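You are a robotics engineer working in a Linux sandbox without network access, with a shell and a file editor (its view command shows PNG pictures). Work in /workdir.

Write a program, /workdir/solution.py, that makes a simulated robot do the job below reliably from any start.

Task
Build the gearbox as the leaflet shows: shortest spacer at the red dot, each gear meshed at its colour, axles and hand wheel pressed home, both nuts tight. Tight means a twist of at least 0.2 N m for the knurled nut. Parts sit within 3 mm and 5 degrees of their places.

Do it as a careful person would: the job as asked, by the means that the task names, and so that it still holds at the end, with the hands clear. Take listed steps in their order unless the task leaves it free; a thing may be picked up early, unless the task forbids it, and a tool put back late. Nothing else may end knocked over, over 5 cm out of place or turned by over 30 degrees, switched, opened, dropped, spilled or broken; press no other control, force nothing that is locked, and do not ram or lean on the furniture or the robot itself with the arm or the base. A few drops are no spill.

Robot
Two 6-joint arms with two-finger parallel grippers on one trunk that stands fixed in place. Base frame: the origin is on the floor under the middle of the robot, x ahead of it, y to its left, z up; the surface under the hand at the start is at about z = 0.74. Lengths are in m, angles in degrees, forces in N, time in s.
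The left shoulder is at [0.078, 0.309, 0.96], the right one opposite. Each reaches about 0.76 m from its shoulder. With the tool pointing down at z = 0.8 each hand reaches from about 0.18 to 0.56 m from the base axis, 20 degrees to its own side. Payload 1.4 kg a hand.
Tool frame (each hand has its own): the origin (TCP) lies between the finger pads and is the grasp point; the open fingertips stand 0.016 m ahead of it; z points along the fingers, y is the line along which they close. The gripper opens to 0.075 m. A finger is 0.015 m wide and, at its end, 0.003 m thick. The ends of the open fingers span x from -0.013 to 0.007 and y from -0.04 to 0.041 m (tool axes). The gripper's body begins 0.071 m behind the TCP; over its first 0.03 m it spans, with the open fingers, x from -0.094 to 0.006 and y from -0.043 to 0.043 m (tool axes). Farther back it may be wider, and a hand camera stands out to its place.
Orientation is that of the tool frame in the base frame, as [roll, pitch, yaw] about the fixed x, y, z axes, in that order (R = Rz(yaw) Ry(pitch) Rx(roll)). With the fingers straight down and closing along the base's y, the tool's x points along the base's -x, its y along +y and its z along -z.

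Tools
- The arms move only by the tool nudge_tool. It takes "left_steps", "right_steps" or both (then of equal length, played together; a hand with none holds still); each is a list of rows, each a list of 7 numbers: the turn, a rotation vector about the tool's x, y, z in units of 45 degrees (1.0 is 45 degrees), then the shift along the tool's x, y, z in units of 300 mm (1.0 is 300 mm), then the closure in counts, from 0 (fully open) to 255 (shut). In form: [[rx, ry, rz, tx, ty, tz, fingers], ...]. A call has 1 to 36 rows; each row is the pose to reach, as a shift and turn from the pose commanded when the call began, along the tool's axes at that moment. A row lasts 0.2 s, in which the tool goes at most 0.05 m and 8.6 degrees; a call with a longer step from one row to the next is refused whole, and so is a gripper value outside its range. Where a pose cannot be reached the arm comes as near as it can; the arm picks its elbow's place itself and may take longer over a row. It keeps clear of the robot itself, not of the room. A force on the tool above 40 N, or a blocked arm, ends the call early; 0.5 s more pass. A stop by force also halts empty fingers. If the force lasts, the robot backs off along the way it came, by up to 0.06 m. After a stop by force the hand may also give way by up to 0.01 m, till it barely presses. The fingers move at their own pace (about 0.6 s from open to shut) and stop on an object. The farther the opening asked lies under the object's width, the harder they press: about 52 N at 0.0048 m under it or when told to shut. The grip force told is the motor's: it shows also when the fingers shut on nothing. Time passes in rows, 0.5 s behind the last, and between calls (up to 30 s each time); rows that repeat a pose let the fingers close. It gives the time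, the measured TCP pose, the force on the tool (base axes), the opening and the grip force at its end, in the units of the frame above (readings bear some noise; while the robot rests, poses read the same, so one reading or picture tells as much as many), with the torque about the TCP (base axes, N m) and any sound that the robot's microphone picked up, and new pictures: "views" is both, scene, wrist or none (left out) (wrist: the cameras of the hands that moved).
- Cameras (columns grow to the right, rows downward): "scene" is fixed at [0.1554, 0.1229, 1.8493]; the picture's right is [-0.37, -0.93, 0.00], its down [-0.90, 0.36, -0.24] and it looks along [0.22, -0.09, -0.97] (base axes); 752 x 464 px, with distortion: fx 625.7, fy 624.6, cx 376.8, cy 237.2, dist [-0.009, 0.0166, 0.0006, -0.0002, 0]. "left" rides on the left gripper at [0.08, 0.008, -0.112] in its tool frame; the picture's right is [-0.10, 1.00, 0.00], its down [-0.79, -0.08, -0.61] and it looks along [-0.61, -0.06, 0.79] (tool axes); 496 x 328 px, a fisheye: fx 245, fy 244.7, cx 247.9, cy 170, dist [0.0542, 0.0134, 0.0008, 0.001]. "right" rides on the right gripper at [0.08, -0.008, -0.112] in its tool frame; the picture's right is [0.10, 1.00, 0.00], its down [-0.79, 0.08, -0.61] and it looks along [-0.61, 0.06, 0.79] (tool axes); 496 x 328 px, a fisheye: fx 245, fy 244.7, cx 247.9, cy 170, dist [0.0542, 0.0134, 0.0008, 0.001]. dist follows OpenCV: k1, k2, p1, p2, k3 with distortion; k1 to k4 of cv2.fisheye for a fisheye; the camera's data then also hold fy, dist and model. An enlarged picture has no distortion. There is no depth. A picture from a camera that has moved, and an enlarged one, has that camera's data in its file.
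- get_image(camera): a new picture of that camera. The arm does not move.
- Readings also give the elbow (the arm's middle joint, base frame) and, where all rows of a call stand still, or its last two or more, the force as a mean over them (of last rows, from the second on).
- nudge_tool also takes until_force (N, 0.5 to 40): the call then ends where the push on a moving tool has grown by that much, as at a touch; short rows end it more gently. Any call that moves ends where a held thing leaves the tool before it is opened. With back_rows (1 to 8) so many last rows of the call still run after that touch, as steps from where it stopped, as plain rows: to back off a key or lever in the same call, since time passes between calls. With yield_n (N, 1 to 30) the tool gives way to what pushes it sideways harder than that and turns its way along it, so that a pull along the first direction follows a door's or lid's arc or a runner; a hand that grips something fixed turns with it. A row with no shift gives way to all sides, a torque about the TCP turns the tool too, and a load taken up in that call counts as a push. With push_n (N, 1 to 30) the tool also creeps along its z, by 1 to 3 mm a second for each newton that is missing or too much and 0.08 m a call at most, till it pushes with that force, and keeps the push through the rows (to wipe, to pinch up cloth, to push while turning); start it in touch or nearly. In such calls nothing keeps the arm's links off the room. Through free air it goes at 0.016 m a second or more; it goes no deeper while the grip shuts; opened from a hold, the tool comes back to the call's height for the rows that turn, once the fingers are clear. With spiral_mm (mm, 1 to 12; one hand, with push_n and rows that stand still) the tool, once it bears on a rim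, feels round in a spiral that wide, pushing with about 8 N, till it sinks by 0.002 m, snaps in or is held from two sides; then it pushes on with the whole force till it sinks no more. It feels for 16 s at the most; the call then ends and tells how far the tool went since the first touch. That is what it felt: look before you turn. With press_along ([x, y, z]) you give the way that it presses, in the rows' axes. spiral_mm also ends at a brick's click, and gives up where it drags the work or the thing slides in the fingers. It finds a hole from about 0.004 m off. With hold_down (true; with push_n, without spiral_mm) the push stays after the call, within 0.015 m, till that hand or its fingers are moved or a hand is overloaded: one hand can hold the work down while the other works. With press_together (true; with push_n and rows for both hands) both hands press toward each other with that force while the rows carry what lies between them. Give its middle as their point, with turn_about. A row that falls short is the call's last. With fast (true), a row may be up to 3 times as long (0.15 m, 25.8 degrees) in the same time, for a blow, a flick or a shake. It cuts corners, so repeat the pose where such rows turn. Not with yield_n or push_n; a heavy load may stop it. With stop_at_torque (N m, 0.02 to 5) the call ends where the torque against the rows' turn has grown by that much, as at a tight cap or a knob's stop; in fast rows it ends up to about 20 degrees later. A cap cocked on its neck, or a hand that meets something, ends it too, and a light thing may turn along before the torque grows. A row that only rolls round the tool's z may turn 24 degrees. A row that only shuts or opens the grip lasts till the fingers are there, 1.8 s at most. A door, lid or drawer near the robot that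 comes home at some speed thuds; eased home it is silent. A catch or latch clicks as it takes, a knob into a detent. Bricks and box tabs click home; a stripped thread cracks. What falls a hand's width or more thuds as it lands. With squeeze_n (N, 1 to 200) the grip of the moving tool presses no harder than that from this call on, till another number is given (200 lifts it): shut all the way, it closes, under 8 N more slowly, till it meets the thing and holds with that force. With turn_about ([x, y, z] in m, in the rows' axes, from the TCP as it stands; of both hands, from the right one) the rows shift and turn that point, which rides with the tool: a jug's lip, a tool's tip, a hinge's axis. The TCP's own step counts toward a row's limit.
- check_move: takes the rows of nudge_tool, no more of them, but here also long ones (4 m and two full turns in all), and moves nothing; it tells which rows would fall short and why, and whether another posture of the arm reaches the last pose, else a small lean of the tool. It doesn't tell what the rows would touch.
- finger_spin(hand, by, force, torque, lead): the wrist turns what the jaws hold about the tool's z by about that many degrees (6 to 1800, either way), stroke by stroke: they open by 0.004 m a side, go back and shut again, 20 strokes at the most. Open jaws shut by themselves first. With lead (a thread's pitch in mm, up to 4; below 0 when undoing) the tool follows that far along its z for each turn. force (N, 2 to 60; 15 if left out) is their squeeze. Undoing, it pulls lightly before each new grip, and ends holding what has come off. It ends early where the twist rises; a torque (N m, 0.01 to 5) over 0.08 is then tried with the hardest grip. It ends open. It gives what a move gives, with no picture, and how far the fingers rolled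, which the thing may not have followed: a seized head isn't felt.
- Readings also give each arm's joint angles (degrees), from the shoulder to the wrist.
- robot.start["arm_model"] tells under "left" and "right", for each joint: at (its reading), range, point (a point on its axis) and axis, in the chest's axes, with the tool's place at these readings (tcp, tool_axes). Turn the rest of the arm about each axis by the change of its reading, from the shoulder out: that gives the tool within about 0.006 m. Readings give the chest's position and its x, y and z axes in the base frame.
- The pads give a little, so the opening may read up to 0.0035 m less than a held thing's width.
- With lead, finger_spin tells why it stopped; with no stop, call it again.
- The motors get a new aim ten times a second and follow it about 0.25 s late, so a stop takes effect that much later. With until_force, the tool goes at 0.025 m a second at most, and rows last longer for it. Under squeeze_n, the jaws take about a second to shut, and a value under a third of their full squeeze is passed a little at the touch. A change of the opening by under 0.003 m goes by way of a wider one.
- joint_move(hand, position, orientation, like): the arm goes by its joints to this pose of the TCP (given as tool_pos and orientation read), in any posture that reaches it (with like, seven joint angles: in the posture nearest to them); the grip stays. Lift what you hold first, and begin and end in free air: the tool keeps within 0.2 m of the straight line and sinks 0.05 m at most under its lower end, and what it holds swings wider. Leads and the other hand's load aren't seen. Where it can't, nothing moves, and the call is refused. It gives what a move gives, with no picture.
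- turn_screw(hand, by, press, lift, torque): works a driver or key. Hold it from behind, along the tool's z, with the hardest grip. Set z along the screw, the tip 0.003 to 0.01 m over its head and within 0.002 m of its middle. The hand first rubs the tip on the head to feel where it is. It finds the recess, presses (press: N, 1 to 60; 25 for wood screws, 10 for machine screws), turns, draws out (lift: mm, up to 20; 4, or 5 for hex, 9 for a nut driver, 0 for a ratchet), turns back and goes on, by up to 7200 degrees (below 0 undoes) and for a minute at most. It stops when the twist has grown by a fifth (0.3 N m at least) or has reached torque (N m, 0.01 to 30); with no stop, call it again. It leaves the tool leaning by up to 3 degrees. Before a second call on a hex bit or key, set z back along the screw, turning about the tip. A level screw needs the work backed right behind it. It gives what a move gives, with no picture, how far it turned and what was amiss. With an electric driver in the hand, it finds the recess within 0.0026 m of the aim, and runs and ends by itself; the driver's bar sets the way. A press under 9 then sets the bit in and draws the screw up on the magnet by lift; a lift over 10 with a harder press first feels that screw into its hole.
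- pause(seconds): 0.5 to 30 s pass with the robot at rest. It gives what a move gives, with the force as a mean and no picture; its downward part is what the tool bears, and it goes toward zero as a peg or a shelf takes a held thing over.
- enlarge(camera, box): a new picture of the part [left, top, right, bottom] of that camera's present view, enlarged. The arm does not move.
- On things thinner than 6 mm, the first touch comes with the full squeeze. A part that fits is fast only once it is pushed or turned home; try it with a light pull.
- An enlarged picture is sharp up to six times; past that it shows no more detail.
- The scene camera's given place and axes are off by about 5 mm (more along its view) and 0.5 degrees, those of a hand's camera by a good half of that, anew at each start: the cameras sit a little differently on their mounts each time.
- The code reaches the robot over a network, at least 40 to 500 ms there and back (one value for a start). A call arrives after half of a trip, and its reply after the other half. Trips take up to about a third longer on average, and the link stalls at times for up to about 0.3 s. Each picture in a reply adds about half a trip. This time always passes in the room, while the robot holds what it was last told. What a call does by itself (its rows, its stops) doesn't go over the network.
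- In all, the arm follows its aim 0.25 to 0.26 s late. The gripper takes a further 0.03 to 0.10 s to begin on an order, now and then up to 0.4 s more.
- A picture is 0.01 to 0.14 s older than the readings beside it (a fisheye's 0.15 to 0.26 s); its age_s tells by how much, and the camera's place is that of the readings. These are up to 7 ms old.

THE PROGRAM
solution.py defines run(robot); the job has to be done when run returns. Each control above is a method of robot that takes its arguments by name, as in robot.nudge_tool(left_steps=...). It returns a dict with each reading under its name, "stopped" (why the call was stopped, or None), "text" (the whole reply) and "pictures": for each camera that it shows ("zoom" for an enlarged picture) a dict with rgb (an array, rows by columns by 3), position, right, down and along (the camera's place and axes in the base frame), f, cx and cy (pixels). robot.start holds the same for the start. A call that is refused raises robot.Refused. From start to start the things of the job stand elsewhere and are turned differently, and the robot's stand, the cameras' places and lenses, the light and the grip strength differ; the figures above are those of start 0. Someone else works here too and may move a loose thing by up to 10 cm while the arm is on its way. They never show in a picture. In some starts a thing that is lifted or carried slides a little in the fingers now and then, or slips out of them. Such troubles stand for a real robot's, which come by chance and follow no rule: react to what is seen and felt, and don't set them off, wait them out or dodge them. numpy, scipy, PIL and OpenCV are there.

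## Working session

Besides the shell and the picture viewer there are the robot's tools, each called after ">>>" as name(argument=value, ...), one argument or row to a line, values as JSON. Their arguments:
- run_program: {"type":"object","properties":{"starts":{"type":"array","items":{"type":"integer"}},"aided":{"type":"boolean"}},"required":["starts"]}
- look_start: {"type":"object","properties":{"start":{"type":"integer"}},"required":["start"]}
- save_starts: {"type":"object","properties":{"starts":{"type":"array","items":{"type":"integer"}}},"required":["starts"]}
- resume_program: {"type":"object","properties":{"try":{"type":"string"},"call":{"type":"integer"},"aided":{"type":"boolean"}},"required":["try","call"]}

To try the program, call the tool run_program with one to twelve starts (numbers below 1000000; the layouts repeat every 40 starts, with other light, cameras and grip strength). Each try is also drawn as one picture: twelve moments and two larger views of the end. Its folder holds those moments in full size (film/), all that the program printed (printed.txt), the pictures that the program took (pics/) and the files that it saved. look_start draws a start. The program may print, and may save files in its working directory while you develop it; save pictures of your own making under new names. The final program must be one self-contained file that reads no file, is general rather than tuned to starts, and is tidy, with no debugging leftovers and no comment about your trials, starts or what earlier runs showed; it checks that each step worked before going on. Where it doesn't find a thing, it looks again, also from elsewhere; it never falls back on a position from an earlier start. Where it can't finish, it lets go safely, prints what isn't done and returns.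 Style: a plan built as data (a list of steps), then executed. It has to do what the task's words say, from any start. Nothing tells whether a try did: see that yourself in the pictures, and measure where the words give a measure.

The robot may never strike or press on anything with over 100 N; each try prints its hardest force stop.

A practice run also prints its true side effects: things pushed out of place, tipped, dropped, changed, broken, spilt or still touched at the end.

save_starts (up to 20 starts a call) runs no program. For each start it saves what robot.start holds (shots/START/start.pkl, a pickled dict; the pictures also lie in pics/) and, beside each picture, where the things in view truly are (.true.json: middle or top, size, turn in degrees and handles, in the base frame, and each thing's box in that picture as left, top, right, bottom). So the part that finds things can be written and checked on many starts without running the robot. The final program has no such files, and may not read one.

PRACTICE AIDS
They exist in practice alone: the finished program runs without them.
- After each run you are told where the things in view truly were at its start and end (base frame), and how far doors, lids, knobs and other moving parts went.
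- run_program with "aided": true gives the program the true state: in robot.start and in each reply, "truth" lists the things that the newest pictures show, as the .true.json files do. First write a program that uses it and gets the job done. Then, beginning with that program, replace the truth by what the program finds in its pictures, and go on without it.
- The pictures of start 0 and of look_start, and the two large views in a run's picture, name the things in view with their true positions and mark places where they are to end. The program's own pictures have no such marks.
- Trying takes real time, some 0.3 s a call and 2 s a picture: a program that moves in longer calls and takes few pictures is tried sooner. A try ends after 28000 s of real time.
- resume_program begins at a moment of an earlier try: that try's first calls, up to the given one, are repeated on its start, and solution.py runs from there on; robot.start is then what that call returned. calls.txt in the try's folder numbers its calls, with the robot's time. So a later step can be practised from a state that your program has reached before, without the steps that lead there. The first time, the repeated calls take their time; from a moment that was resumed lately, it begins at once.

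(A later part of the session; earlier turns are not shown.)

```bash
cd /workdir; cat src/45_parts.py src/50_calib.py src/60_bench.py src/65_search.py
```

```text
# ---------------------------------------------------------------- the parts and the plan

# A kind of part: how many there are, its width in the fingers, and how far above its foot the
# fingertips end when they hold it. For an unusual grip, another frame stands for the part's own.
Kind = namedtuple("Kind", "shape count width tips frame", defaults=[np.eye(4)])
KINDS = {
    "axle": Kind(AXLE, 4, 8, 60),
    "12 mm spacer": Kind(spacer(12), 1, 14, 3),
    "24 mm spacer": Kind(spacer(24), 1, 14, 11),
    "36 mm spacer": Kind(spacer(36), 1, 14, 20),
    "48 mm spacer": Kind(spacer(48), 1, 14, 30),
    "red gear": Kind(Gear("red"), 1, 26.3, 10),
    "blue gear": Kind(Gear("blue"), 1, 26.3, 10),
    "green gear": Kind(Gear("green"), 1, 26.3, 10),
    "orange gear": Kind(Gear("orange", [WHEEL_TEETH], HUB), 1, 18, 16),
    "pillar": Kind(PILLAR, 2, 20, 38),
    "bridge": Kind(BRIDGE, 1, 34, -7),
    "nut": Kind(NUT, 2, 26, 3),
    "hand wheel": Kind(HAND_WHEEL, 1, 44, 3),
}
# How those parts look and are held when upside down whose two ends are not alike.
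OVERTURNED = {
    **{f"{paint} gear": Kind(Gear(paint, [PINION_TEETH._replace(foot=0, top=hub),
                                          WHEEL_TEETH._replace(foot=hub, top=hub + 8)]), 1, 58.5, hub - 3)
       for paint, hub in (("red", 14), ("blue", 14), ("green", 14), ("orange", 26))},
    "nut": Kind(Round("brass", [(12.7, 0, 10), (8, 9.6, 13)], [(7.7, 13), (3.9, 13)], 0.3), 1, 26, 1),
    "hand wheel": Kind(Round("purple", HAND_WHEEL.drums, [(9.3, HAND_WHEEL.height)]), 1, 44, 3),
}


class Part:
    def __init__(self, name, at, fallen_as=None):
        self.name, self.kind, self.fallen = name, fallen_as or KINDS[name], bool(fallen_as)
        self.shape = self.kind.shape
        self.is_overturned = self.shape is not KINDS[name].shape
        self.pose = at                  # where it was last seen
        self.rest = at                  # where it last stood loose
        self.seat = None                # once it is mounted, its pose on the base plate


# A step: the part, its place along the plate, the heights of its foot over the plate where it
# first meets what it goes onto and where it ends, and how it is brought home.
Step = namedtuple("Step", "part x entry level action")
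PLAN = [Step("axle", x, 0, AXLE_TOP - AXLE.height, "press") for x in AXLE_X] + [
    Step("12 mm spacer", AXLE_X[0], AXLE_TOP, 0, "slide"),
    Step("24 mm spacer", AXLE_X[1], AXLE_TOP, 0, "slide"),
    Step("36 mm spacer", AXLE_X[2], AXLE_TOP, 0, "slide"),
    Step("48 mm spacer", AXLE_X[3], AXLE_TOP, 0, "slide"),
    Step("red gear", AXLE_X[0], AXLE_TOP, 12, "slide"),
    Step("blue gear", AXLE_X[1], AXLE_TOP, 24, "mesh"),
    Step("green gear", AXLE_X[2], AXLE_TOP, 36, "mesh"),
    Step("orange gear", AXLE_X[3], AXLE_TOP, 48, "mesh"),
    Step("pillar", STUD_X[0], STUD_TOP, 0, "slide"),
    Step("pillar", STUD_X[1], STUD_TOP, 0, "slide"),
    Step("bridge", 0, STUD_TOP, 62, "slide"),
    Step("nut", STUD_X[0], STUD_TOP, 68, "screw"),
    Step("nut", STUD_X[1], STUD_TOP, 68, "screw"),
    Step("hand wheel", AXLE_X[3], HUB_TOP, 72, "press"),
]


# ---------------------------------------------------------------- calibration

# `miss` tells by how many of its own spreads a measurement lies off what a state would give.
Measurement = namedtuple("Measurement", "hand miss")


class Calibration:
    """What is known of both arms' errors and of the base plate's place (x, y, yaw)."""

    def __init__(self, hands):
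        size = len(ERROR_MEAN)
        self.slots = {hand: np.arange(i * size, (i + 1) * size) for i, hand in enumerate(hands)}
        self.mean = np.r_[ERROR_MEAN, ERROR_MEAN, 0, 0, 0]
        self.prior = np.diag(np.r_[ERROR_SPREAD, ERROR_SPREAD, 1e3, 1e3, 10] ** -2)
        self.state = self.mean.copy()
        self.measurements = []

    @staticmethod
    def base_pose(state):
        return upright(state[-3], state[-2], TABLE + PLATE, state[-1])

    @property
    def base(self):
        return self.base_pose(self.state)

    def count(self, hand):
        return sum(each.hand is hand for each in self.measurements)

    def saw_base(self, picture, found):
        hand, read, seen = picture.hand, picture.read, inv(picture.camera) @ found.pose
        play = carry_spread(inv(found.pose) @ raised(picture.tool, 100),
                            np.diag([0.2] * 3 + [0.06 * DEG] * 3) ** 2)
        noise = 2 * np.linalg.inv(found.information + 1e-6 * np.eye(6)) + play
        scale = np.linalg.inv(np.linalg.cholesky(noise))

        def miss(state):
            error = state[self.slots[hand]]
            camera = true_tool(read, hand.foot, error) @ hand.read_mount @ twist(error[MOUNT_ERROR])
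            return scale @ untwist(inv(self.base_pose(state)) @ camera @ seen)
        if not self.measurements:
            self.state[-3:] = self.mean[-3:] = *found.pose[:2, 3], yaw_of(found.pose)
        self.measurements.append(Measurement(hand, miss))
        self.solve()

    def saw_fingers(self, picture, found):
        hand, seen = picture.hand, inv(picture.camera) @ found.pose
        noise = 4 * np.linalg.inv(found.information + 1e-6 * np.eye(6)) \
            + np.diag([0.15, 0.05, 0.2] + [0.2 * DEG] * 3) ** 2
        scale = np.linalg.inv(np.linalg.cholesky(noise))
        self.measurements.append(Measurement(hand, lambda state: scale @ untwist(
            hand.read_mount @ twist(state[self.slots[hand]][MOUNT_ERROR]) @ seen)))
        self.solve()

    def solve(self):
        for _ in range(2):
            information, pull = self.prior.copy(), self.prior @ (self.mean - self.state)
            for hand, miss in self.measurements:
                slots, now = np.r_[self.slots[hand], -3, -2, -1], miss(self.state)
                rows = np.array([miss(self.state + nudge) - now
                                 for nudge in 1e-6 * np.eye(len(self.state))[slots]]) / 1e-6
                information[np.ix_(slots, slots)] += rows @ rows.T
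                pull[slots] -= rows @ now
            self.state = self.state + np.linalg.solve(information, pull)
        for hand, slots in self.slots.items():
            hand.error = self.state[slots]

    def weed(self):
        """Drops the measurements that do not agree with the others."""
        while self.measurements:
            worst = max(self.measurements, key=lambda each: norm(each.miss(self.state)))
            if norm(worst.miss(self.state)) < 9:
                break
            self.measurements.remove(worst)
            self.solve()


# ---------------------------------------------------------------- getting to know the bench

BASE_CORNERS = grid((-128, 128), (-43, 43), (0,))
BASE_FACE = grid(span(128, 16), span(43, 21.5), (0,))
CALIBRATION_VIEWS = 10


def swing(hand, tool, **options):
    """Goes to a pose with all joints turning evenly."""
    return hand.move(*joint_path(hand, hand.tool, tool), step=40, **options)


def joint_path(hand, start, end):
    first, last = (inverse(hand.reading_for(tool), hand.foot) for tool in (start, end))
    count = 1 + int(max(np.abs(last - first).max() / (5 * DEG), norm(end[:3, 3] - start[:3, 3]) / 25))
    return [true_tool(forward(first + (last - first) * (i + 1) / count, hand.foot), hand.foot,
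                      hand.error) for i in range(count)]


def post(hand, bearing, out, height, yaw=0.0, lean=0.0):
    """A pose told from the arm's foot, with angles in degrees, counted toward its own side."""
    bearing, yaw = hand.side * bearing * DEG, hand.side * yaw * DEG
    place = np.r_[(hand.foot + out * radial(bearing))[:2], height]
    return pose(place, tool_turn(bearing + yaw, lean * DEG))


def home(hand):
    return post(hand, 35, 230, 990, -35)


def base_candidates(picture, near, reach, yaws, heights=(0,)):
    """Poses of the base plate whose outline shows best, the best first."""
    found, shifts = [], grid(span(reach, 8), span(reach, 8), heights)
    for yaw in yaws:
        found.append(best_shift([picture], BASE_RIM, upright(*near, TABLE + PLATE, yaw), shifts, 7))
    return [at for at, _ in sorted(found, key=lambda f: -f[1])[:4]]


def dot_contrast(picture, base):
    key = picture.key("white")
    plain, dotted = (sample(key, picture.pixels(carry(base, grid(AXLE_X, (y,), (0,))))[None])
                     for y in (31, -31))
    return np.median(plain - dotted)


def fit_base(picture, base, loose, solids=()):
    """Fits the plate in all six ways; it is expected within `loose` mm."""
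    reaches = [r for r in (9, 9, 6, 4, 2.5) if r <= loose] + [1.5, 0.8, 0.5]
    return fit([picture], BASE, base, [2 * loose] * 3 + [loose * DEG] * 3, reaches, solids)


def search_base(picture, near, reach):
    best = None
    for guess in base_candidates(picture, near, reach, np.arange(0, 180, 4) * DEG, (-25, 0, 25)):
        for flip in (0, np.pi):
            found = fit_base(picture, guess @ upright(0, 0, 0, flip), 10)
            if found.support > 0.55 and dot_contrast(picture, found.pose) > 0.7 \
                    and (best is None or found.support > best.support):
                best = found
    return best


def first_sight(hand, calibration):
    """Finds the base plate while the arm's errors are still unknown."""
    for bearing, out, yaw, lean in ((-35, 270, 0, 18), (-45, 300, -10, 25), (-25, 330, -20, 15),
                                    (-50, 280, 15, 10)):
        swing(hand, post(hand, bearing, out, 1030, yaw, lean), opening=FULL_OPEN)
        found = search_base(hand.look(), (450, 50), 240)
        if found is None:
            continue
        picture = hand.look(carry(found.pose, BASE_CORNERS))
        found = fit_base(picture, found.pose, 6)
        if found.support > 0.6:
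            white = sample(picture.rgb, picture.pixels(
                carry(found.pose, grid(span(90, 10), (-15, 15, 25), (0,))))[None])[0]
            hand.white = np.median(white / white.mean(1, keepdims=True), 0)
            calibration.saw_base(picture, found)
            return
    raise Trouble("the base plate is not to be seen")


def calibration_poses(hand, base, count=16):
    """Poses that show the base plate, as unlike in their joint angles as may be."""
    random, tools, angles = np.random.default_rng(0), [], []
    corners = carry(base, BASE_CORNERS)
    for _ in range(4000):
        x, y, z, yaw, lean, roll = random.uniform((-200, -60, 905, -105, -12, -14),
                                                  (20, 260, 980, 105, 35, 14))
        place = np.array([base[0, 3] + x, base[1, 3] + hand.side * y, z])
        tool = pose(place, tool_turn(hand.bearing(place) + yaw * DEG, lean * DEG)
                    @ rot((roll * DEG, 0, 0)))
        pixels = lens_pixels(hand.lens, carry(inv(tool @ hand.mount), corners))
        in_view = (pixels > (30, 15)).all() and (pixels < (465, 190)).all()
        if in_view and place[0] > 260 and hand.room(tool) > 8 * DEG:
            tools.append(tool)
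            angles.append(hand.angles_for(tool) * (1.5, 1, 1, 1.5, 2, 0.8))
    gaps, taken = np.full(len(tools), np.inf), [np.argmin(norm(angles - hand.angles_for(hand.tool)))]
    while len(taken) < count:
        gaps = np.minimum(gaps, norm(angles - angles[taken[-1]]))
        taken.append(np.argmax(gaps))
    return [tools[i] for i in taken]


def calibrate(hand, calibration):
    """Learns the arm's errors from views of the base plate and of its own fingertips."""
    first_sight(hand, calibration)
    pictures = []
    for tool in calibration_poses(hand, calibration.base):
        swing(hand, tool)
        wide, base = hand.look(), calibration.base
        pictures.append(wide)
        guess = base_candidates(wide, base[:2, 3], 40, yaw_of(base) + span(8, 2) * DEG)[0]
        found = fit_base(wide, guess, 10)
        picture = hand.look(carry(found.pose, BASE_CORNERS))
        found = fit_base(picture, found.pose, 4)
        if found.support > 0.6:
            calibration.saw_base(picture, found)
        if calibration.count(hand) == CALIBRATION_VIEWS:
            calibration.weed()
        if calibration.count(hand) == CALIBRATION_VIEWS:
            break
    if calibration.count(hand) < CALIBRATION_VIEWS / 2:
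        raise Trouble(f"the {hand.name} arm cannot be calibrated")
    return pictures


def measure_fingers(hand, calibration):
    picture = hand.look(carry(hand.tool, grid((0,), (-48, 48), (-40, 20))))
    shape = Shape("black", [block((0, 1), (0, 1), (-201, -200))], finger_edges(picture.width))
    picture.width = 1000
    guess, _ = best_shift([picture], shape, picture.tool, grid(*[span(9, 1.5)] * 3), 1.2)
    found = fit([picture], shape, guess, [3] * 3 + [0.4 * DEG] * 3, (2, 1.2, 0.6, 0.5))
    if found.support > 0.75:
        calibration.saw_fingers(picture, found)
    return found.support > 0.75


SURVEY = ((-30, 230, 0), (-30, 400, 15), (-5, 410, 20), (25, 400, 15), (35, 250, 0), (0, 240, 0),
          (0, 330, 8))


def survey(hand, aside=0):
    """Pictures of the bench from high up. The camera is turned `aside` by so many degrees."""
    for bearing, out, lean in SURVEY:
        swing(hand, post(hand, bearing - aside / 3, out, 970, aside, lean))
        yield hand.look()
    swing(hand, home(hand))


# ---------------------------------------------------------------- finding things

LEAST_SCORE = {"purple": 0.3, "yellow": 0.35, "orange": 0.35, "green": 0.35, "blue": 0.35,
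               "red": 0.35, "teal": 0.3, "brass": 0.4, "black": 0.6, "steel": 0.22}
MAP_STEP = 2.5
MAP_X, MAP_Y = np.arange(150, 850, MAP_STEP), np.arange(-650, 720, MAP_STEP)


def map_pixels(points):
    return (points[:, 1::-1] - (MAP_Y[0], MAP_X[0])) / MAP_STEP


def bench_map(pictures, height):
    """The bench from above: at each place the middle colour of the seven nearest views."""
    masks, strips = [picture.open_view() for picture in pictures], []
    for xs in np.array_split(MAP_X, 14):
        places = grid(xs, MAP_Y, (height,)).reshape(len(xs), -1, 3)
        colours, distances = [], []
        for picture, mask in zip(pictures, masks):
            pixels = picture.pixels(places)
            colours.append(sample(picture.rgb, pixels) / picture.hand.white.astype(np.float32))
            distances.append(np.where(sample(mask, pixels), norm(places - picture.eye), np.inf))
        nearest = np.argsort(distances, 0)[:7]
        seen = np.isfinite(np.take_along_axis(np.array(distances), nearest, 0))[..., None]
        colours = np.take_along_axis(np.array(colours), nearest[..., None], 0)
        middle = np.maximum(seen.sum(0, keepdims=True) - 1, 0) // 2
        strips.append(np.take_along_axis(np.sort(np.where(seen, colours, 255), 0), middle, 0)[0])
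    return np.concatenate(strips)


def map_blobs(colours, shape, count):
    """Places of the map that look most like a thing of this shape's paint and size."""
    key = paint_key(colours, shape.paint)
    size = np.ptp(shape.corners[:, 1]) / MAP_STEP
    level = cv2.GaussianBlur(key, (0, 0), size / 4) - cv2.GaussianBlur(key, (0, 0), size)
    peaks = np.argwhere(level == cv2.dilate(level, np.ones((int(size), int(size)))))
    peaks = peaks[np.argsort(-level[tuple(peaks.T)])[:count]]
    return np.c_[MAP_X[peaks[:, 0]], MAP_Y[peaks[:, 1]]]


def map_match(colours, shape, yaws, count):
    """The poses on the bench at which the shape's outline shows best in the map."""
    key, edges = paint_key(colours, shape.paint), shape.fixed_edges
    edges, key = chosen(edges, edges.outline & (edges.points[:, 2] < 50)), cv2.GaussianBlur(key, (0, 0), 2)
    scores, turns, found = np.zeros(key.shape), np.zeros(key.shape), []
    for yaw in yaws:
        kernel = np.zeros((201, 201), np.float32)
        for side in (-1, 1):
            points = (edges.points + 7 * side * edges.outward) @ rot(yaw * UP).T
            np.add.at(kernel, tuple(np.round(points[:, :2].T / MAP_STEP).astype(int) + 100), -side)
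        score = cv2.filter2D(key, -1, kernel)
        scores, turns = np.maximum(scores, score), np.where(score > scores, yaw, turns)
    for _ in range(count):
        i, j = np.unravel_index(scores.argmax(), scores.shape)
        found.append(upright(MAP_X[i], MAP_Y[j], TABLE, turns[i, j]))
        scores[max(0, i - 90):i + 90, max(0, j - 90):j + 90] = -1
    return found


def nearest_views(pictures, points, solids=(), count=6):
    showing = [p for p in pictures if p.shows(points, solids).mean() > 0.7]
    return sorted(showing, key=lambda p: norm(p.eye - points.mean(0)))[:count]


class Bench:
    """Where everything stands."""

    def __init__(self, base):
        self.base = base
        self.trays, self.fixtures, self.parts = [], [], []

    def move_base(self, to):
        self.base = to
        for part in self.parts:
            if part.seat is not None:
                part.pose = to @ part.seat

    def seat(self, part, seat):
        part.seat, part.pose, part.fallen = seat, self.base @ seat, False

    def mounted(self, step):
        return next((part for part in self.parts if part.name == step.part and part.seat is not None
                     and abs(part.seat[0, 3] - step.x) < 5), None)

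    def loose(self, name):
        return [part for part in self.parts if part.name == name and part.seat is None]

    def missing(self, name):
        return KINDS[name].count - sum(part.name == name for part in self.parts)

    def solids(self, *without):
        solids = self.fixtures + [(self.base, solid) for solid in BASE.solids]
        solids = [(at, solid) for at, solid in solids if solid not in without]
        for part in self.parts:
            if part not in without:
                solids += [(part.pose, solid) for solid in part.shape.solids]
        return solids

    def standing(self, place, yaw=0.0):
        """The pose of a thing that stands at this place, on a tray or on the bench top."""
        on_tray = any(np.abs(carry(inv(tray), (*place[:2], TABLE))).max() < 122 for tray in self.trays)
        return upright(*place[:2], TRAY if on_tray else TABLE, yaw)

    def covered(self, at, *without):
        """Whether another part stands at this place."""
        others = [(part.pose, solid) for part in self.parts if part not in without
                  for solid in part.shape.solids]
        return hidden(at[:3, 3] + 500 * UP, at[None, :3, 3], others)[0]

    def fills(self, shape, at):
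        """Whether the base plate or a known part takes up much of the shape's room at this pose."""
        points = carry(at, 0.8 * shape.corners + 0.2 * shape.middle)
        solids = self.solids(*(solid for _, solid in self.fixtures))
        return np.any([solid.holds(carry(inv(own), points)) for own, solid in solids], 0).mean() > 0.25

    def sighting(self, pictures, shape, at, reach):
        """The pose near this one at which the pictures show the shape best, and its score."""
        solids = self.solids()
        views = nearest_views(pictures, carry(at, shape.corners[::5] * (1, 1, 0) + shape.height * UP),
                              solids)
        if not views:
            return at, 0.0
        at, _ = best_shift(views, shape, at, square(reach, 3), 3.5, solids)
        return best_shift(views, shape, at, square(3, 1), 2.5, solids)

    def free_spots(self, part):
        """Poses on the bare bench top, clear of everything; those near the base plate first."""
        relief, spots = Relief(self.solids(part)), []
        room = MAP_STEP * cv2.distanceTransform(self.bare.astype(np.uint8), cv2.DIST_L2, 3)
        for i, j in 12 * np.argwhere(room[::12, ::12] > part.shape.radius + 22):
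            spot = upright(MAP_X[i], MAP_Y[j], TABLE)
            if relief.margin(carry(spot, square(part.shape.size, 5) + 13 * UP)) == MARGINS[-1]:
                spots.append(spot)
        handy = 0.7 * self.base[:3, 3] + 0.3 * part.pose[:3, 3] - (80, 0, 0)
        return sorted(spots, key=lambda spot: norm(spot[:3, 3] - handy))

    def find_base(self, pictures):
        """Finds the base plate anew, with what is mounted on it."""
        last = upright(*self.base[:2, 3], TABLE + PLATE, yaw_of(self.base))
        unknown = BASE.solids + [part for part in self.parts if part.seat is None]

        def fit_near(at, reach):
            self.move_base(at)
            views = nearest_views(pictures, carry(at, BASE_FACE))
            at, _ = best_shift(views, BASE, at, square(reach, 6), 6, self.solids(*unknown))
            self.move_base(at)
            return fit(views, BASE, at, (9, 9, 0, 0, 0, 0.1), (9, 6, 4, 2.5, 1.5), self.solids(*unknown))
        found = fit_near(last, 0)
        if found.support < 0.75:
            found = best_fit([found] + [fit_near(last @ upright(0, 0, 0, yaw), 120)
                                        for yaw in span(40, 4) * DEG])
        self.move_base(found.pose if found.support > 0.55 else last)

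    def find_fixtures(self, pictures, colours):
        self.bare = cv2.medianBlur(paint_key(colours, "wood").astype(np.float32), 5) > 0.5
        self.trays = [fit(sorted(pictures, key=lambda p: norm(p.eye - at[:3, 3]))[:10], TRAY_RIM, at,
                          (9, 9, 0, 0, 0, 0.1), (6, 4, 3)).pose
                      for at in map_match(colours, TRAY_RIM, span(20, 2) * DEG, 2)]
        leaflet, = map_match(colours, LEAFLET, span(30, 2) * DEG, 1)
        self.fixtures = [(leaflet, solid) for solid in LEAFLET.solids]
        self.trays.sort(key=lambda at: -at[1, 3])
        for tray, rack in zip(self.trays, (AXLE_RACK, GEAR_RACK)):
            self.fixtures += [(tray, solid) for solid in TRAY_RIM.solids + rack]

    def guesses(self, pictures, colours, shape, count):
        if shape is AXLE:
            return [pose(place) for place in carry(self.trays[0], SOCKETS)]
        if shape is BRIDGE:
            colours = bench_map(pictures, TABLE + 22)
            at, = map_match(colours, shape, span(90, 2) * DEG, 1)
            hole = square(8, 2) + (AXLE_X[3], 0, 0)
            return [min((at @ upright(0, 0, 16, flip) for flip in (0, np.pi)), key=lambda at: sample(
                paint_key(colours, shape.paint), map_pixels(carry(at, hole))[None]).mean())]
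        return [self.standing(place) for place in map_blobs(colours, shape, 3 * count + 4)]

    def take_stock(self, pictures, held):
        """Finds all parts anew that are not mounted, held or known to have fallen."""
        colours = bench_map(pictures, TRAY + 3)
        self.find_fixtures(pictures, colours)
        self.parts = [part for part in self.parts
                      if part.seat is not None or part.fallen or part in held]
        for paint, least in LEAST_SCORE.items():
            names = [name for name, kind in KINDS.items() if kind.shape.paint == paint
                     for _ in range(self.missing(name))]
            if not names:
                continue
            found = [{name: self.sighting(pictures, KINDS[name].shape, at, 15) for name in set(names)}
                     for at in self.guesses(pictures, colours, KINDS[names[0]].shape, len(names))]
            distinct, taken = [], [part.pose for part in self.parts if part.name in names]
            for options in sorted(found, key=lambda options: -max(score for _, score in options.values())):
                at, _ = max(options.values(), key=lambda option: option[1])
                if all(norm(at[:2, 3] - other[:2, 3]) > 13 for other in taken) and not self.covered(at):
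                    taken.append(at)
                    distinct.append(options)
            scores = np.reshape([options[name][1] for options in distinct for name in names], (-1, len(names)))
            for i, j in zip(*linear_sum_assignment(scores, maximize=True)):
                if scores[i, j] > least:
                    self.parts.append(Part(names[j], distinct[i][names[j]][0]))
```

```bash
cd /workdir; cat src/70_room.py src/75_hands.py
```

```text
# ---------------------------------------------------------------- keeping clear

FINGER_SKIN = np.vstack([solid.skin(step) for solid, step in zip(FINGERS[1], (2.5, 4, 5, 6))])
BODY_SKIN = np.vstack([solid.skin(6) for solid in HAND_BODY + [CAMERA_STALK]])
MOTOR_SKIN = WRIST_MOTOR.skin(20)
LIMB_RADIUS = 42.0
MARGINS = (1, 2, 4, 7, 12)


def hand_skin(tool, *widths):
    fingers = [(FINGER_SKIN + (0, width / 2, 0)) * (1, side, 1) for width in widths for side in (-1, 1)]
    return carry(tool, np.vstack(fingers + [BODY_SKIN]))


def arm_skin(hand, tool):
    links = pose(hand.foot) @ twist(hand.error[16:]) @ link_poses(hand.angles_for(tool), np.zeros(3))
    points = [carry(links[3], MOTOR_SKIN)]
    for i in (1, 2):
        line = carry(links[i], np.linspace(JOINT_POINTS[i], JOINT_POINTS[i + 1], 24))
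        points += [line + LIMB_RADIUS * (np.sin(a) * links[i][:3, 1] - np.cos(a) * UP)
                   for a in span(1.2, 0.3)]
    return np.vstack(points)


class Relief:
    """How high things stand on each square millimetre of the bench, widened by each margin."""

    CORNER, SIZE = np.array([140, -700]), np.array([760, 1450])

    def __init__(self, solids, least=TABLE):
        heights = np.zeros(self.SIZE, np.float32)
        for corners in sorted((carry(at, solid.corners) for at, solid in solids),
                              key=lambda corners: corners[:, 2].max()):
            cv2.fillConvexPoly(heights, cv2.convexHull(self.cells(corners)[:, ::-1]),
                               corners[:, 2].max())
        self.heights = np.zeros((*self.SIZE, len(MARGINS)), np.float32)
        for i, margin in enumerate(MARGINS):
            disc = cv2.getStructuringElement(cv2.MORPH_ELLIPSE, (2 * margin + 1,) * 2)
            self.heights[..., i] = cv2.dilate(np.maximum(heights, least), disc)

    def cells(self, points):
        return np.clip(np.round(points[:, :2] - self.CORNER), 0, self.SIZE - 1).astype(np.int32)

    def margin(self, points, low=None):
        """The widest margin by which the points stay clear, or 0. Points near the height `low`
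        need it only to the sides."""
        share = 1 if low is None else ramp(points[:, 2:], low + 8, low + 40)
        clear = points[:, 2:] - share * np.array(MARGINS) > self.heights[tuple(self.cells(points).T)]
        return max(clear.all(0) * MARGINS)


def travel(hand, goal, bench, **options):
    """Lifts the hand over all that is loose, swings it over to the goal, and lowers it there."""
    relief, start = Relief(bench.solids(hand.holds), TABLE + PLATE + STUD_TOP), hand.tool
    width = max(hand.width, options.get("opening", 0))
    load = np.zeros((0, 3)) if hand.holds is None else carry(
        hand.grip, np.vstack([solid.skin(4) for solid in hand.holds.shape.solids]))
    for height in np.arange(min(start[2, 3], goal[2, 3]), 1060, 8):
        ends = [in_reach(hand, raised(end, max(0, height - end[2, 3]))) for end in (start, goal)]
        path = [ends[0]] + joint_path(hand, *ends)
        if all(relief.margin(np.vstack([hand_skin(tool, width), arm_skin(hand, tool),
                                        carry(tool, load)])) == MARGINS[-1] for tool in path):
            if hand.move(*path, goal, **options):
                raise Trouble("the arm met something on its way")
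            return hand.take_aim()
    raise Trouble("there is no free way for the arm")


def in_reach(hand, tool):
    """The pose, with the tool leant outward by as much as the arm needs to reach it."""
    for lean in np.arange(0, 30, 2) * DEG:
        leant = turned(tool, lean * np.cross(radial(hand.bearing(tool[:3, 3])), UP), tool[:3, 3])
        if hand.room(leant) > 1.5 * DEG:
            return leant
    return tool


# ---------------------------------------------------------------- choosing a grip

PAD = np.array([-1.0, 0.0, 9.0])        # the point of the tool that a held part's axis runs through
GAP = 4.5                               # between a part and each open finger
LEANS = np.arange(0, 66, 5) * DEG
FALLEN_LEANS = np.arange(-55, 66, 5) * DEG
LYING_LEANS = np.arange(-55, 115, 5) * DEG
FALLEN_HIGHS = (0, 2.5, 5)
ALL_YAWS = np.arange(0, 360, 10) * DEG
DETOUR = 3.0                            # the cost of setting a part down on its way
MARGIN_COST = dict(zip((0,) + MARGINS, (np.inf, 6, 2.5, 0.8, 0.25, 0)))


def holding_pose(kind, at, yaw, lean):
    """Where the tool holds a part; the yaw and the lean count as if the part stood upright."""
    turn = tool_turn(0, lean)
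    below = -((FINGERS[1][0].corners - PAD) @ turn[2]).min()
    return spun(at, yaw) @ kind.frame @ pose((kind.tips + below) * UP - turn @ PAD, turn)


def pose_cost(hand, kind, tool, rise, relief, gap=GAP):
    room = min(hand.room(tool), hand.room(raised(tool, rise)))
    if room < 3 * DEG:
        return np.inf
    skin = np.vstack([hand_skin(tool, kind.width, kind.width + 2 * gap), arm_skin(hand, tool)])
    return MARGIN_COST[relief.margin(skin, skin[:, 2].min())] + ramp(room, 15 * DEG, 0) \
        + 0.1 * hand.angles_for(tool)[5] ** 2


def grip_yaws(part, at):
    """The ways the tool may face to hold the part at this pose."""
    if part.shape is BRIDGE:
        return yaw_of(at) + np.array([0, np.pi])
    if PINION_TEETH in getattr(part.shape, "teeth", ()):
        return yaw_of(at) + np.arange(15, 360, 30) * DEG
    return ALL_YAWS


def best_hold(hand, part, at, yaws, lean, rise, relief, gap=GAP):
    """The cost and the yaw of the best way to hold the part at this pose and lift it by `rise`."""
    return min((pose_cost(hand, part.kind, holding_pose(part.kind, at, yaw, lean), rise, relief, gap),
                yaw) for yaw in yaws)


# How a part is carried: the tool's lean and its yaws at both ends, how far over its end place the
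# part is let go, and how much higher than usual it is held.
Route = namedtuple("Route", "cost hand part lean pick_yaw place_yaw drop high")
NO_ROUTE = Route(np.inf, *[None] * 7)


def cheapest(routes):
    return min(routes, key=lambda route: route.cost, default=NO_ROUTE)


def pick_routes(hands, part, at, relief, highs=(0,), leans=LEANS):
    """The ways to take up the part at this pose."""
    liked = 20 * DEG * (part.shape is AXLE) - tilt_of(at) / 2
    yaws = grip_yaws(part, at)
    for hand, lean, high, some in itertools.product(hands, leans, highs,
                                                    yaws[:, None] if part.shape is BRIDGE else [yaws]):
        cost, yaw = best_hold(hand, part, raised(at, high), some, lean, 30, relief)
        if cost < np.inf:
            yield Route(cost + abs(lean - liked) / (25 * DEG) + min(high / 6, 1), hand, part, lean,
                        yaw, None, 0, high)


def place_route(route, at, rise, relief, drops=(0,)):
    """The route, completed by the best way to lower its part to this pose from `rise` over it."""
    part, yaws, routes = route.part, ALL_YAWS, []
    held = raised(at, route.high * np.cos(tilt_of(at) - tilt_of(part.rest)))
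    if part.shape is BRIDGE:
        yaws = [yaw_of(at) + np.pi * round((route.pick_yaw - yaw_of(part.rest)) / np.pi)]
    for drop in drops:
        cost, yaw = best_hold(route.hand, part, raised(held, drop), yaws, route.lean, rise - drop,
                              relief, 2.5)
        routes.append(route._replace(cost=route.cost + cost + drop / 12, place_yaw=yaw, drop=drop))
    return cheapest(routes)


def mount_route(route, step, bench, relief):
    """Where the fingers find no room, a plain tube may be let slide down the rest of its rod. A long
    part is not mounted from a grip in which the camera sees it end on."""
    if route.part.shape.is_long and -48 * DEG < route.lean < -18 * DEG:
        return NO_ROUTE
    is_tube = step.action == "slide" and isinstance(route.part.shape, Round)
    return place_route(route, bench.base @ upright(step.x, 0, step.level),
                       step.entry + 10 - step.level, relief, (0, 8, 16, 24, 32) if is_tube else (0,))


def lying(part, spot, yaw):
    """A part on its side. One that was upside down leans toward its foot, to topple onto it."""
    turn = rot((112 if part.is_overturned else 90) * DEG * radial(yaw))
    at = spot @ pose(turn=turn) @ pose(-part.shape.middle)
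    return raised(at, spot[2, 3] - carry(at, part.shape.corners)[:, 2].min())


# A plan leads a part to its seat, or to a pose on the bench from which it can be taken up better.
Plan = namedtuple("Plan", "cost route spot")
NO_PLAN = Plan(np.inf, NO_ROUTE, None)


def plan_upright(hands, part, step, bench):
    """The best way to the part's seat, straight or by way of a free spot where it is stood."""
    relief = Relief(bench.solids(part))
    ways = {}
    if part.fallen:
        ways = dict(leans=FALLEN_LEANS, highs=(0, 4, 8) if part.shape is BRIDGE else FALLEN_HIGHS)
    picks = list(pick_routes(hands, part, part.pose, relief, **ways))

    def onward(routes):
        return cheapest(mount_route(route, step, bench, relief) for route in routes)
    direct = onward(picks)
    plans = [Plan(direct.cost, direct, None)]
    if direct.cost > DETOUR + 2 and part.shape not in (AXLE, BRIDGE):
        if not part.fallen:
            picks += pick_routes(hands, part, part.pose, relief, [part.shape.height - part.kind.tips - 5])
        picks.sort(key=lambda route: route.cost)
        for spot in bench.free_spots(part)[:12]:
            first = cheapest(place_route(route, spot, 30, relief) for route in picks[:6])
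            if first.cost < np.inf and len(plans) < 4:
                second = onward(pick_routes(hands, part, spot, relief))
                plans.append(Plan(first.cost + DETOUR + second.cost, first, spot))
    return cheapest(plans)


def end_for_end(shape):
    return pose(2 * shape.middle, TOOL_DOWN)


def plan_lying(hands, part, step, bench):
    """The best way to lay a part on its side so that the next grip can stand it up."""
    relief, plans = Relief(bench.solids(part)), [NO_PLAN]
    picks = list(pick_routes(hands, part, part.pose, relief, FALLEN_HIGHS, LYING_LEANS))
    picks = [min(picks, key=lambda route: route.cost + way * route.lean) for way in (-12, 0, 12) if picks]
    for spot, yaw in itertools.product(bench.free_spots(part)[:48:4], ALL_YAWS[::3]):
        at = lying(part, spot, yaw)
        first = cheapest(place_route(route, at, 30, relief, (0, 6)) for route in picks)
        if first.cost < np.inf:
            laid = Part(part.name, at @ end_for_end(part.shape) if part.is_overturned else at)
            seconds = pick_routes(hands, laid, laid.pose, relief, [5],
                                  np.array([-50, 55] if part.shape is AXLE else [-45]) * DEG)
            if part.shape is AXLE:
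                seconds = (mount_route(route, step, bench, relief) for route in seconds)
            plans.append(Plan(first.cost + 2 * DETOUR + cheapest(seconds).cost, first, at))
    return cheapest(plans)


def ways_to_take(part):
    """Planners, each with a kind of grip; the usual one first."""
    shape, usual = part.shape, (OVERTURNED if part.is_overturned else KINDS)[part.name]
    if not part.is_overturned:
        yield plan_upright, usual
    if shape is BRIDGE:
        for along in (15, -15, 30, -30):
            yield plan_upright, usual._replace(frame=pose((along, 0, 0)))
    elif part.is_overturned or tilt_of(part.pose) > 30 * DEG:
        yield plan_lying, usual
        endwise = Kind(shape, 1, shape.height, 0, pose(shape.middle, rot((np.pi / 2, 0, 0))))
        for tips in (38, 50, 72) if shape is AXLE else (-5, -1):
            yield plan_lying, (usual if shape is AXLE else endwise)._replace(tips=tips)


def best_plan(hands, part, step, bench):
    """Also leaves the part with that plan's kind of grip, and a lying tube with that end for its top."""
    ends, options = [(part.pose, part.rest)], []
    if tilt_of(part.pose) > 50 * DEG and part.name not in OVERTURNED:
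        ends.append((part.pose @ end_for_end(part.shape), part.rest @ end_for_end(part.shape)))
    for rank, (planner, part.kind) in enumerate(list(ways_to_take(part))):
        for part.pose, part.rest in ends:
            plan = planner(hands, part, step, bench)
            options.append((plan.cost + rank / 2, plan, part.kind, part.pose, part.rest))
        cost, plan, part.kind, part.pose, part.rest = min(options, key=lambda option: option[0])
        if cost < (4 if part.shape is BRIDGE else 4 * DETOUR):
            break
    return plan


# ---------------------------------------------------------------- measuring from near by

LEVEL = np.eye(3)[:2]


def both_ways(shape, at):
    """The pose, and for the bridge, whose outline does not tell its ends apart, also its reverse."""
    return [at, at @ upright(0, 0, 0, np.pi)] if shape is BRIDGE else [at]


def refine(pictures, shape, at, start, spread, solids, rounds=((1.2, 0.8), (0.5, 0.35, 0.35))):
    for reaches in rounds:
        if isinstance(shape, Gear):
            start = shape.phased(pictures[0], start, solids)
            at = at @ upright(0, 0, 0, yaw_of(inv(at) @ start))
        found = fit(pictures, shape, at, spread, reaches, solids, start, trust=0.2)
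        start = found.pose
    return found


def locate(picture, shape, at, ways, spread, solids):
    """Fits a shape that may lie off this pose by as much as each of the vectors, either way."""
    step = max(0.5, norm(ways).max() / 25)
    shifts = grid(*[span(reach, step) for reach in norm(ways)]) @ unit(np.array(ways))
    slack = 3 if isinstance(shape, Gear) else step + 0.1
    scores = shift_scores([picture], shape, at, shifts, slack, solids) \
        - 0.005 * norm(shifts / spread[:3]) ** 2
    fits = []
    for good_enough in [0.88] * 2 + [0.6] * 6:
        shift = shifts[scores.argmax()]
        scores[norm(shifts - shift) < 2] = -1
        fits.append(refine([picture], shape, at, pose(shift) @ at, spread, solids))
        if best_fit(fits).support > good_enough:
            break
    return best_fit(fits)


def viewpoint(hand, tool, points, bench):
    """A pose near this one from which the points and enough of the base plate's edges show."""
    solids, edges = bench.solids(hand.holds, *BASE.solids), BASE.fixed_edges
    sights = np.vstack([points, carry(bench.base, edges.points)])
    kinds = np.array([abs(edges.outward[:, 0]), edges.outward[:, 1], -edges.outward[:, 1]]) > 0.7
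    best = (-np.inf, tool)
    for side, ahead in sorted(itertools.product(span(80, 10), (0, -25, 25)), key=norm):
        place = pose(side * tool[:3, 1] + ahead * np.cross(tool[:3, 1], UP)) @ tool
        if hand.room(place) < 2 * DEG:
            continue
        camera = place @ hand.mount
        pixels = lens_pixels(hand.lens, carry(inv(camera), sights))
        load = [(place @ hand.grip, solid) for solid in hand.holds.shape.solids] if hand.holds else []
        seen = ((pixels > (60, 25)) & (pixels < (436, 300))).all(1) & ~hidden(
            camera[:3, 3], sights, solids + load + hand_solids(place, hand.width))
        merit = 2 * seen[:len(points)].mean() + np.minimum((kinds & seen[len(points):]).sum(1), 16).mean() / 16
        if merit > best[0] + 0.05:
            best = merit, place
        if merit == 3:
            break
    return best[1]


def see_base(hand, bench):
    """Finds the base plate within some millimetres of where it was seen last."""
    picture, solids = hand.look(carry(bench.base, BASE_FACE)), bench.solids(*BASE.solids)
    level = upright(*bench.base[:2, 3], TABLE + PLATE, yaw_of(bench.base))

    def fit_from(start):
        return best_fit(fit([picture], shape, level, (5, 5, 1, 0.3 * DEG, 0.3 * DEG, 3 * DEG),
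                            (4, 2.5, 1.5, 0.8, 0.5), solids, start) for shape in BASE_LOOKS)
    found, shifts = fit_from(level), square(15, 1.5)
    if found.support < 0.8:
        starts = [best_shift([picture], BASE, level @ upright(0, 0, 0, yaw), shifts, 2, solids)[0]
                  for yaw in span(4.5, 1.5) * DEG]
        found = best_fit([found] + [each for each in map(fit_from, starts) if each.support > 0.85])
    if found.support < 0.5:
        raise Trouble("the base plate is not where it was")
    bench.move_base(found.pose)


def follow_base(hand, bench):
    """Corrects the base plate's place by what little shows of it, after a short move of the arm."""
    picture, solids = hand.look(carry(bench.base, BASE_FACE)), bench.solids(*BASE.solids)
    found = best_fit(fit([picture], shape, bench.base, (1.2, 1.2, 0.5) + (0.1 * DEG,) * 3,
                         (2.5, 1.5, 0.8, 0.5), solids) for shape in BASE_LOOKS)
    if found.support > 0.7:
        bench.move_base(found.pose)


def see_loose(hand, part, bench, reach):
    """Finds a loose part within `reach` of where it was seen last."""
    picture = hand.look(carry(part.pose, part.shape.corners), 6 + 1.5 * reach)
    at, tilt = raised(part.pose, part.rest[2, 3] - part.pose[2, 3]), 0.02 if part.fallen else 0.004
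    spread = np.r_[norm(at[:3, :3].T * (reach, reach, 1)), tilt, tilt, 0.1 * (part.shape is BRIDGE)]
    found = best_fit(locate(picture, part.shape, start, np.diag([reach, reach, 2]), spread,
                            bench.solids(part)) for start in both_ways(part.shape, at))
    if found.support < 0.4:
        raise Trouble(f"the {part.name} is not where it was")
    part.pose = found.pose


def see_grip(hand, bench):
    """Finds how the part sits in the fingers."""
    part = hand.holds
    picture = hand.look(carry(hand.tool @ hand.grip, part.shape.corners), 16)
    spread = (2, 2, 3, 0.02, 0.02, 0.02 * (part.shape is BRIDGE))
    across, fits = picture.tool[:3, 1], []
    ways = [12 * UP, 2 * across, 4 * np.sin(tilt_of(part.rest)) * np.cross(across, UP)]
    for tilt in np.array([0, -3, 3, -6, 6, -10, 10]) * DEG:
        at = turned(part.pose, tilt * across, carry(picture.tool, PAD))
        found = locate(picture, part.shape, at, ways, spread, bench.solids(part))
        fits.append(found._replace(support=found.support - 0.7 * abs(tilt)))
        if found.support > 0.75:
            break
    found = best_fit(fits)
    if found.support < 0.4:
        raise Trouble(f"the {part.name} has slid in the fingers")
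    hand.grip, part.pose = inv(picture.tool) @ found.pose, found.pose


def see_rod_top(hand, rod, part, bench):
    """How far the rod in which a mounted part ends stands off its place, as far as that shows."""
    top = rod.height * UP
    at = part.pose @ pose(part.shape.height * UP - top)
    picture = hand.look(carry(at, top + square(rod.radius, rod.radius)))
    found = locate(picture, rod, at, 3 * LEVEL, (1.5, 1.5, 0.4, 0.01, 0.01, 0), bench.solids(part))
    return (carry(found.pose, top) - carry(at, top)) * (1, 1, 0) * (found.support > 0.55)


def see_seated(hand, step, bench):
    """Finds how high over its seat a mounted part stands, and how it is turned."""
    part, fits = bench.mounted(step), []
    top = part.shape.corners[::3] * (0.6, 0.6, 0) + (part.shape.height + 1) * UP
    for turn in np.array([0, 30, -60]) * DEG:
        near = raised(turned(hand.tool, turn * UP, hand.tool[:3, 3]), 25 * (turn > 0))
        near = in_reach(hand, near)
        if turn and hand.room(near) <= 0:
            continue
        hand.move(viewpoint(hand, near, carry(part.pose, top), bench))
        see_base(hand, bench)
        picture = hand.look(carry(part.pose, part.shape.corners), 20)
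        fits.append(locate(picture, part.shape, part.pose, [14 * UP, 2 * picture.tool[:3, 1]],
                           (1, 1, 9, 0.015, 0.015, 0), bench.solids(part)))
        if fits[-1].support > 0.55:
            break
    found = best_fit(fits)
    if found.support < 0.4:
        if found.support < 0.2:
            part.seat, part.fallen = None, True
        raise Trouble(f"the {part.name} is not to be seen at its seat")
    seat = inv(bench.base) @ found.pose
    bench.seat(part, upright(step.x, 0, seat[2, 3], yaw_of(seat)))
    return seat[2, 3] - step.level
```

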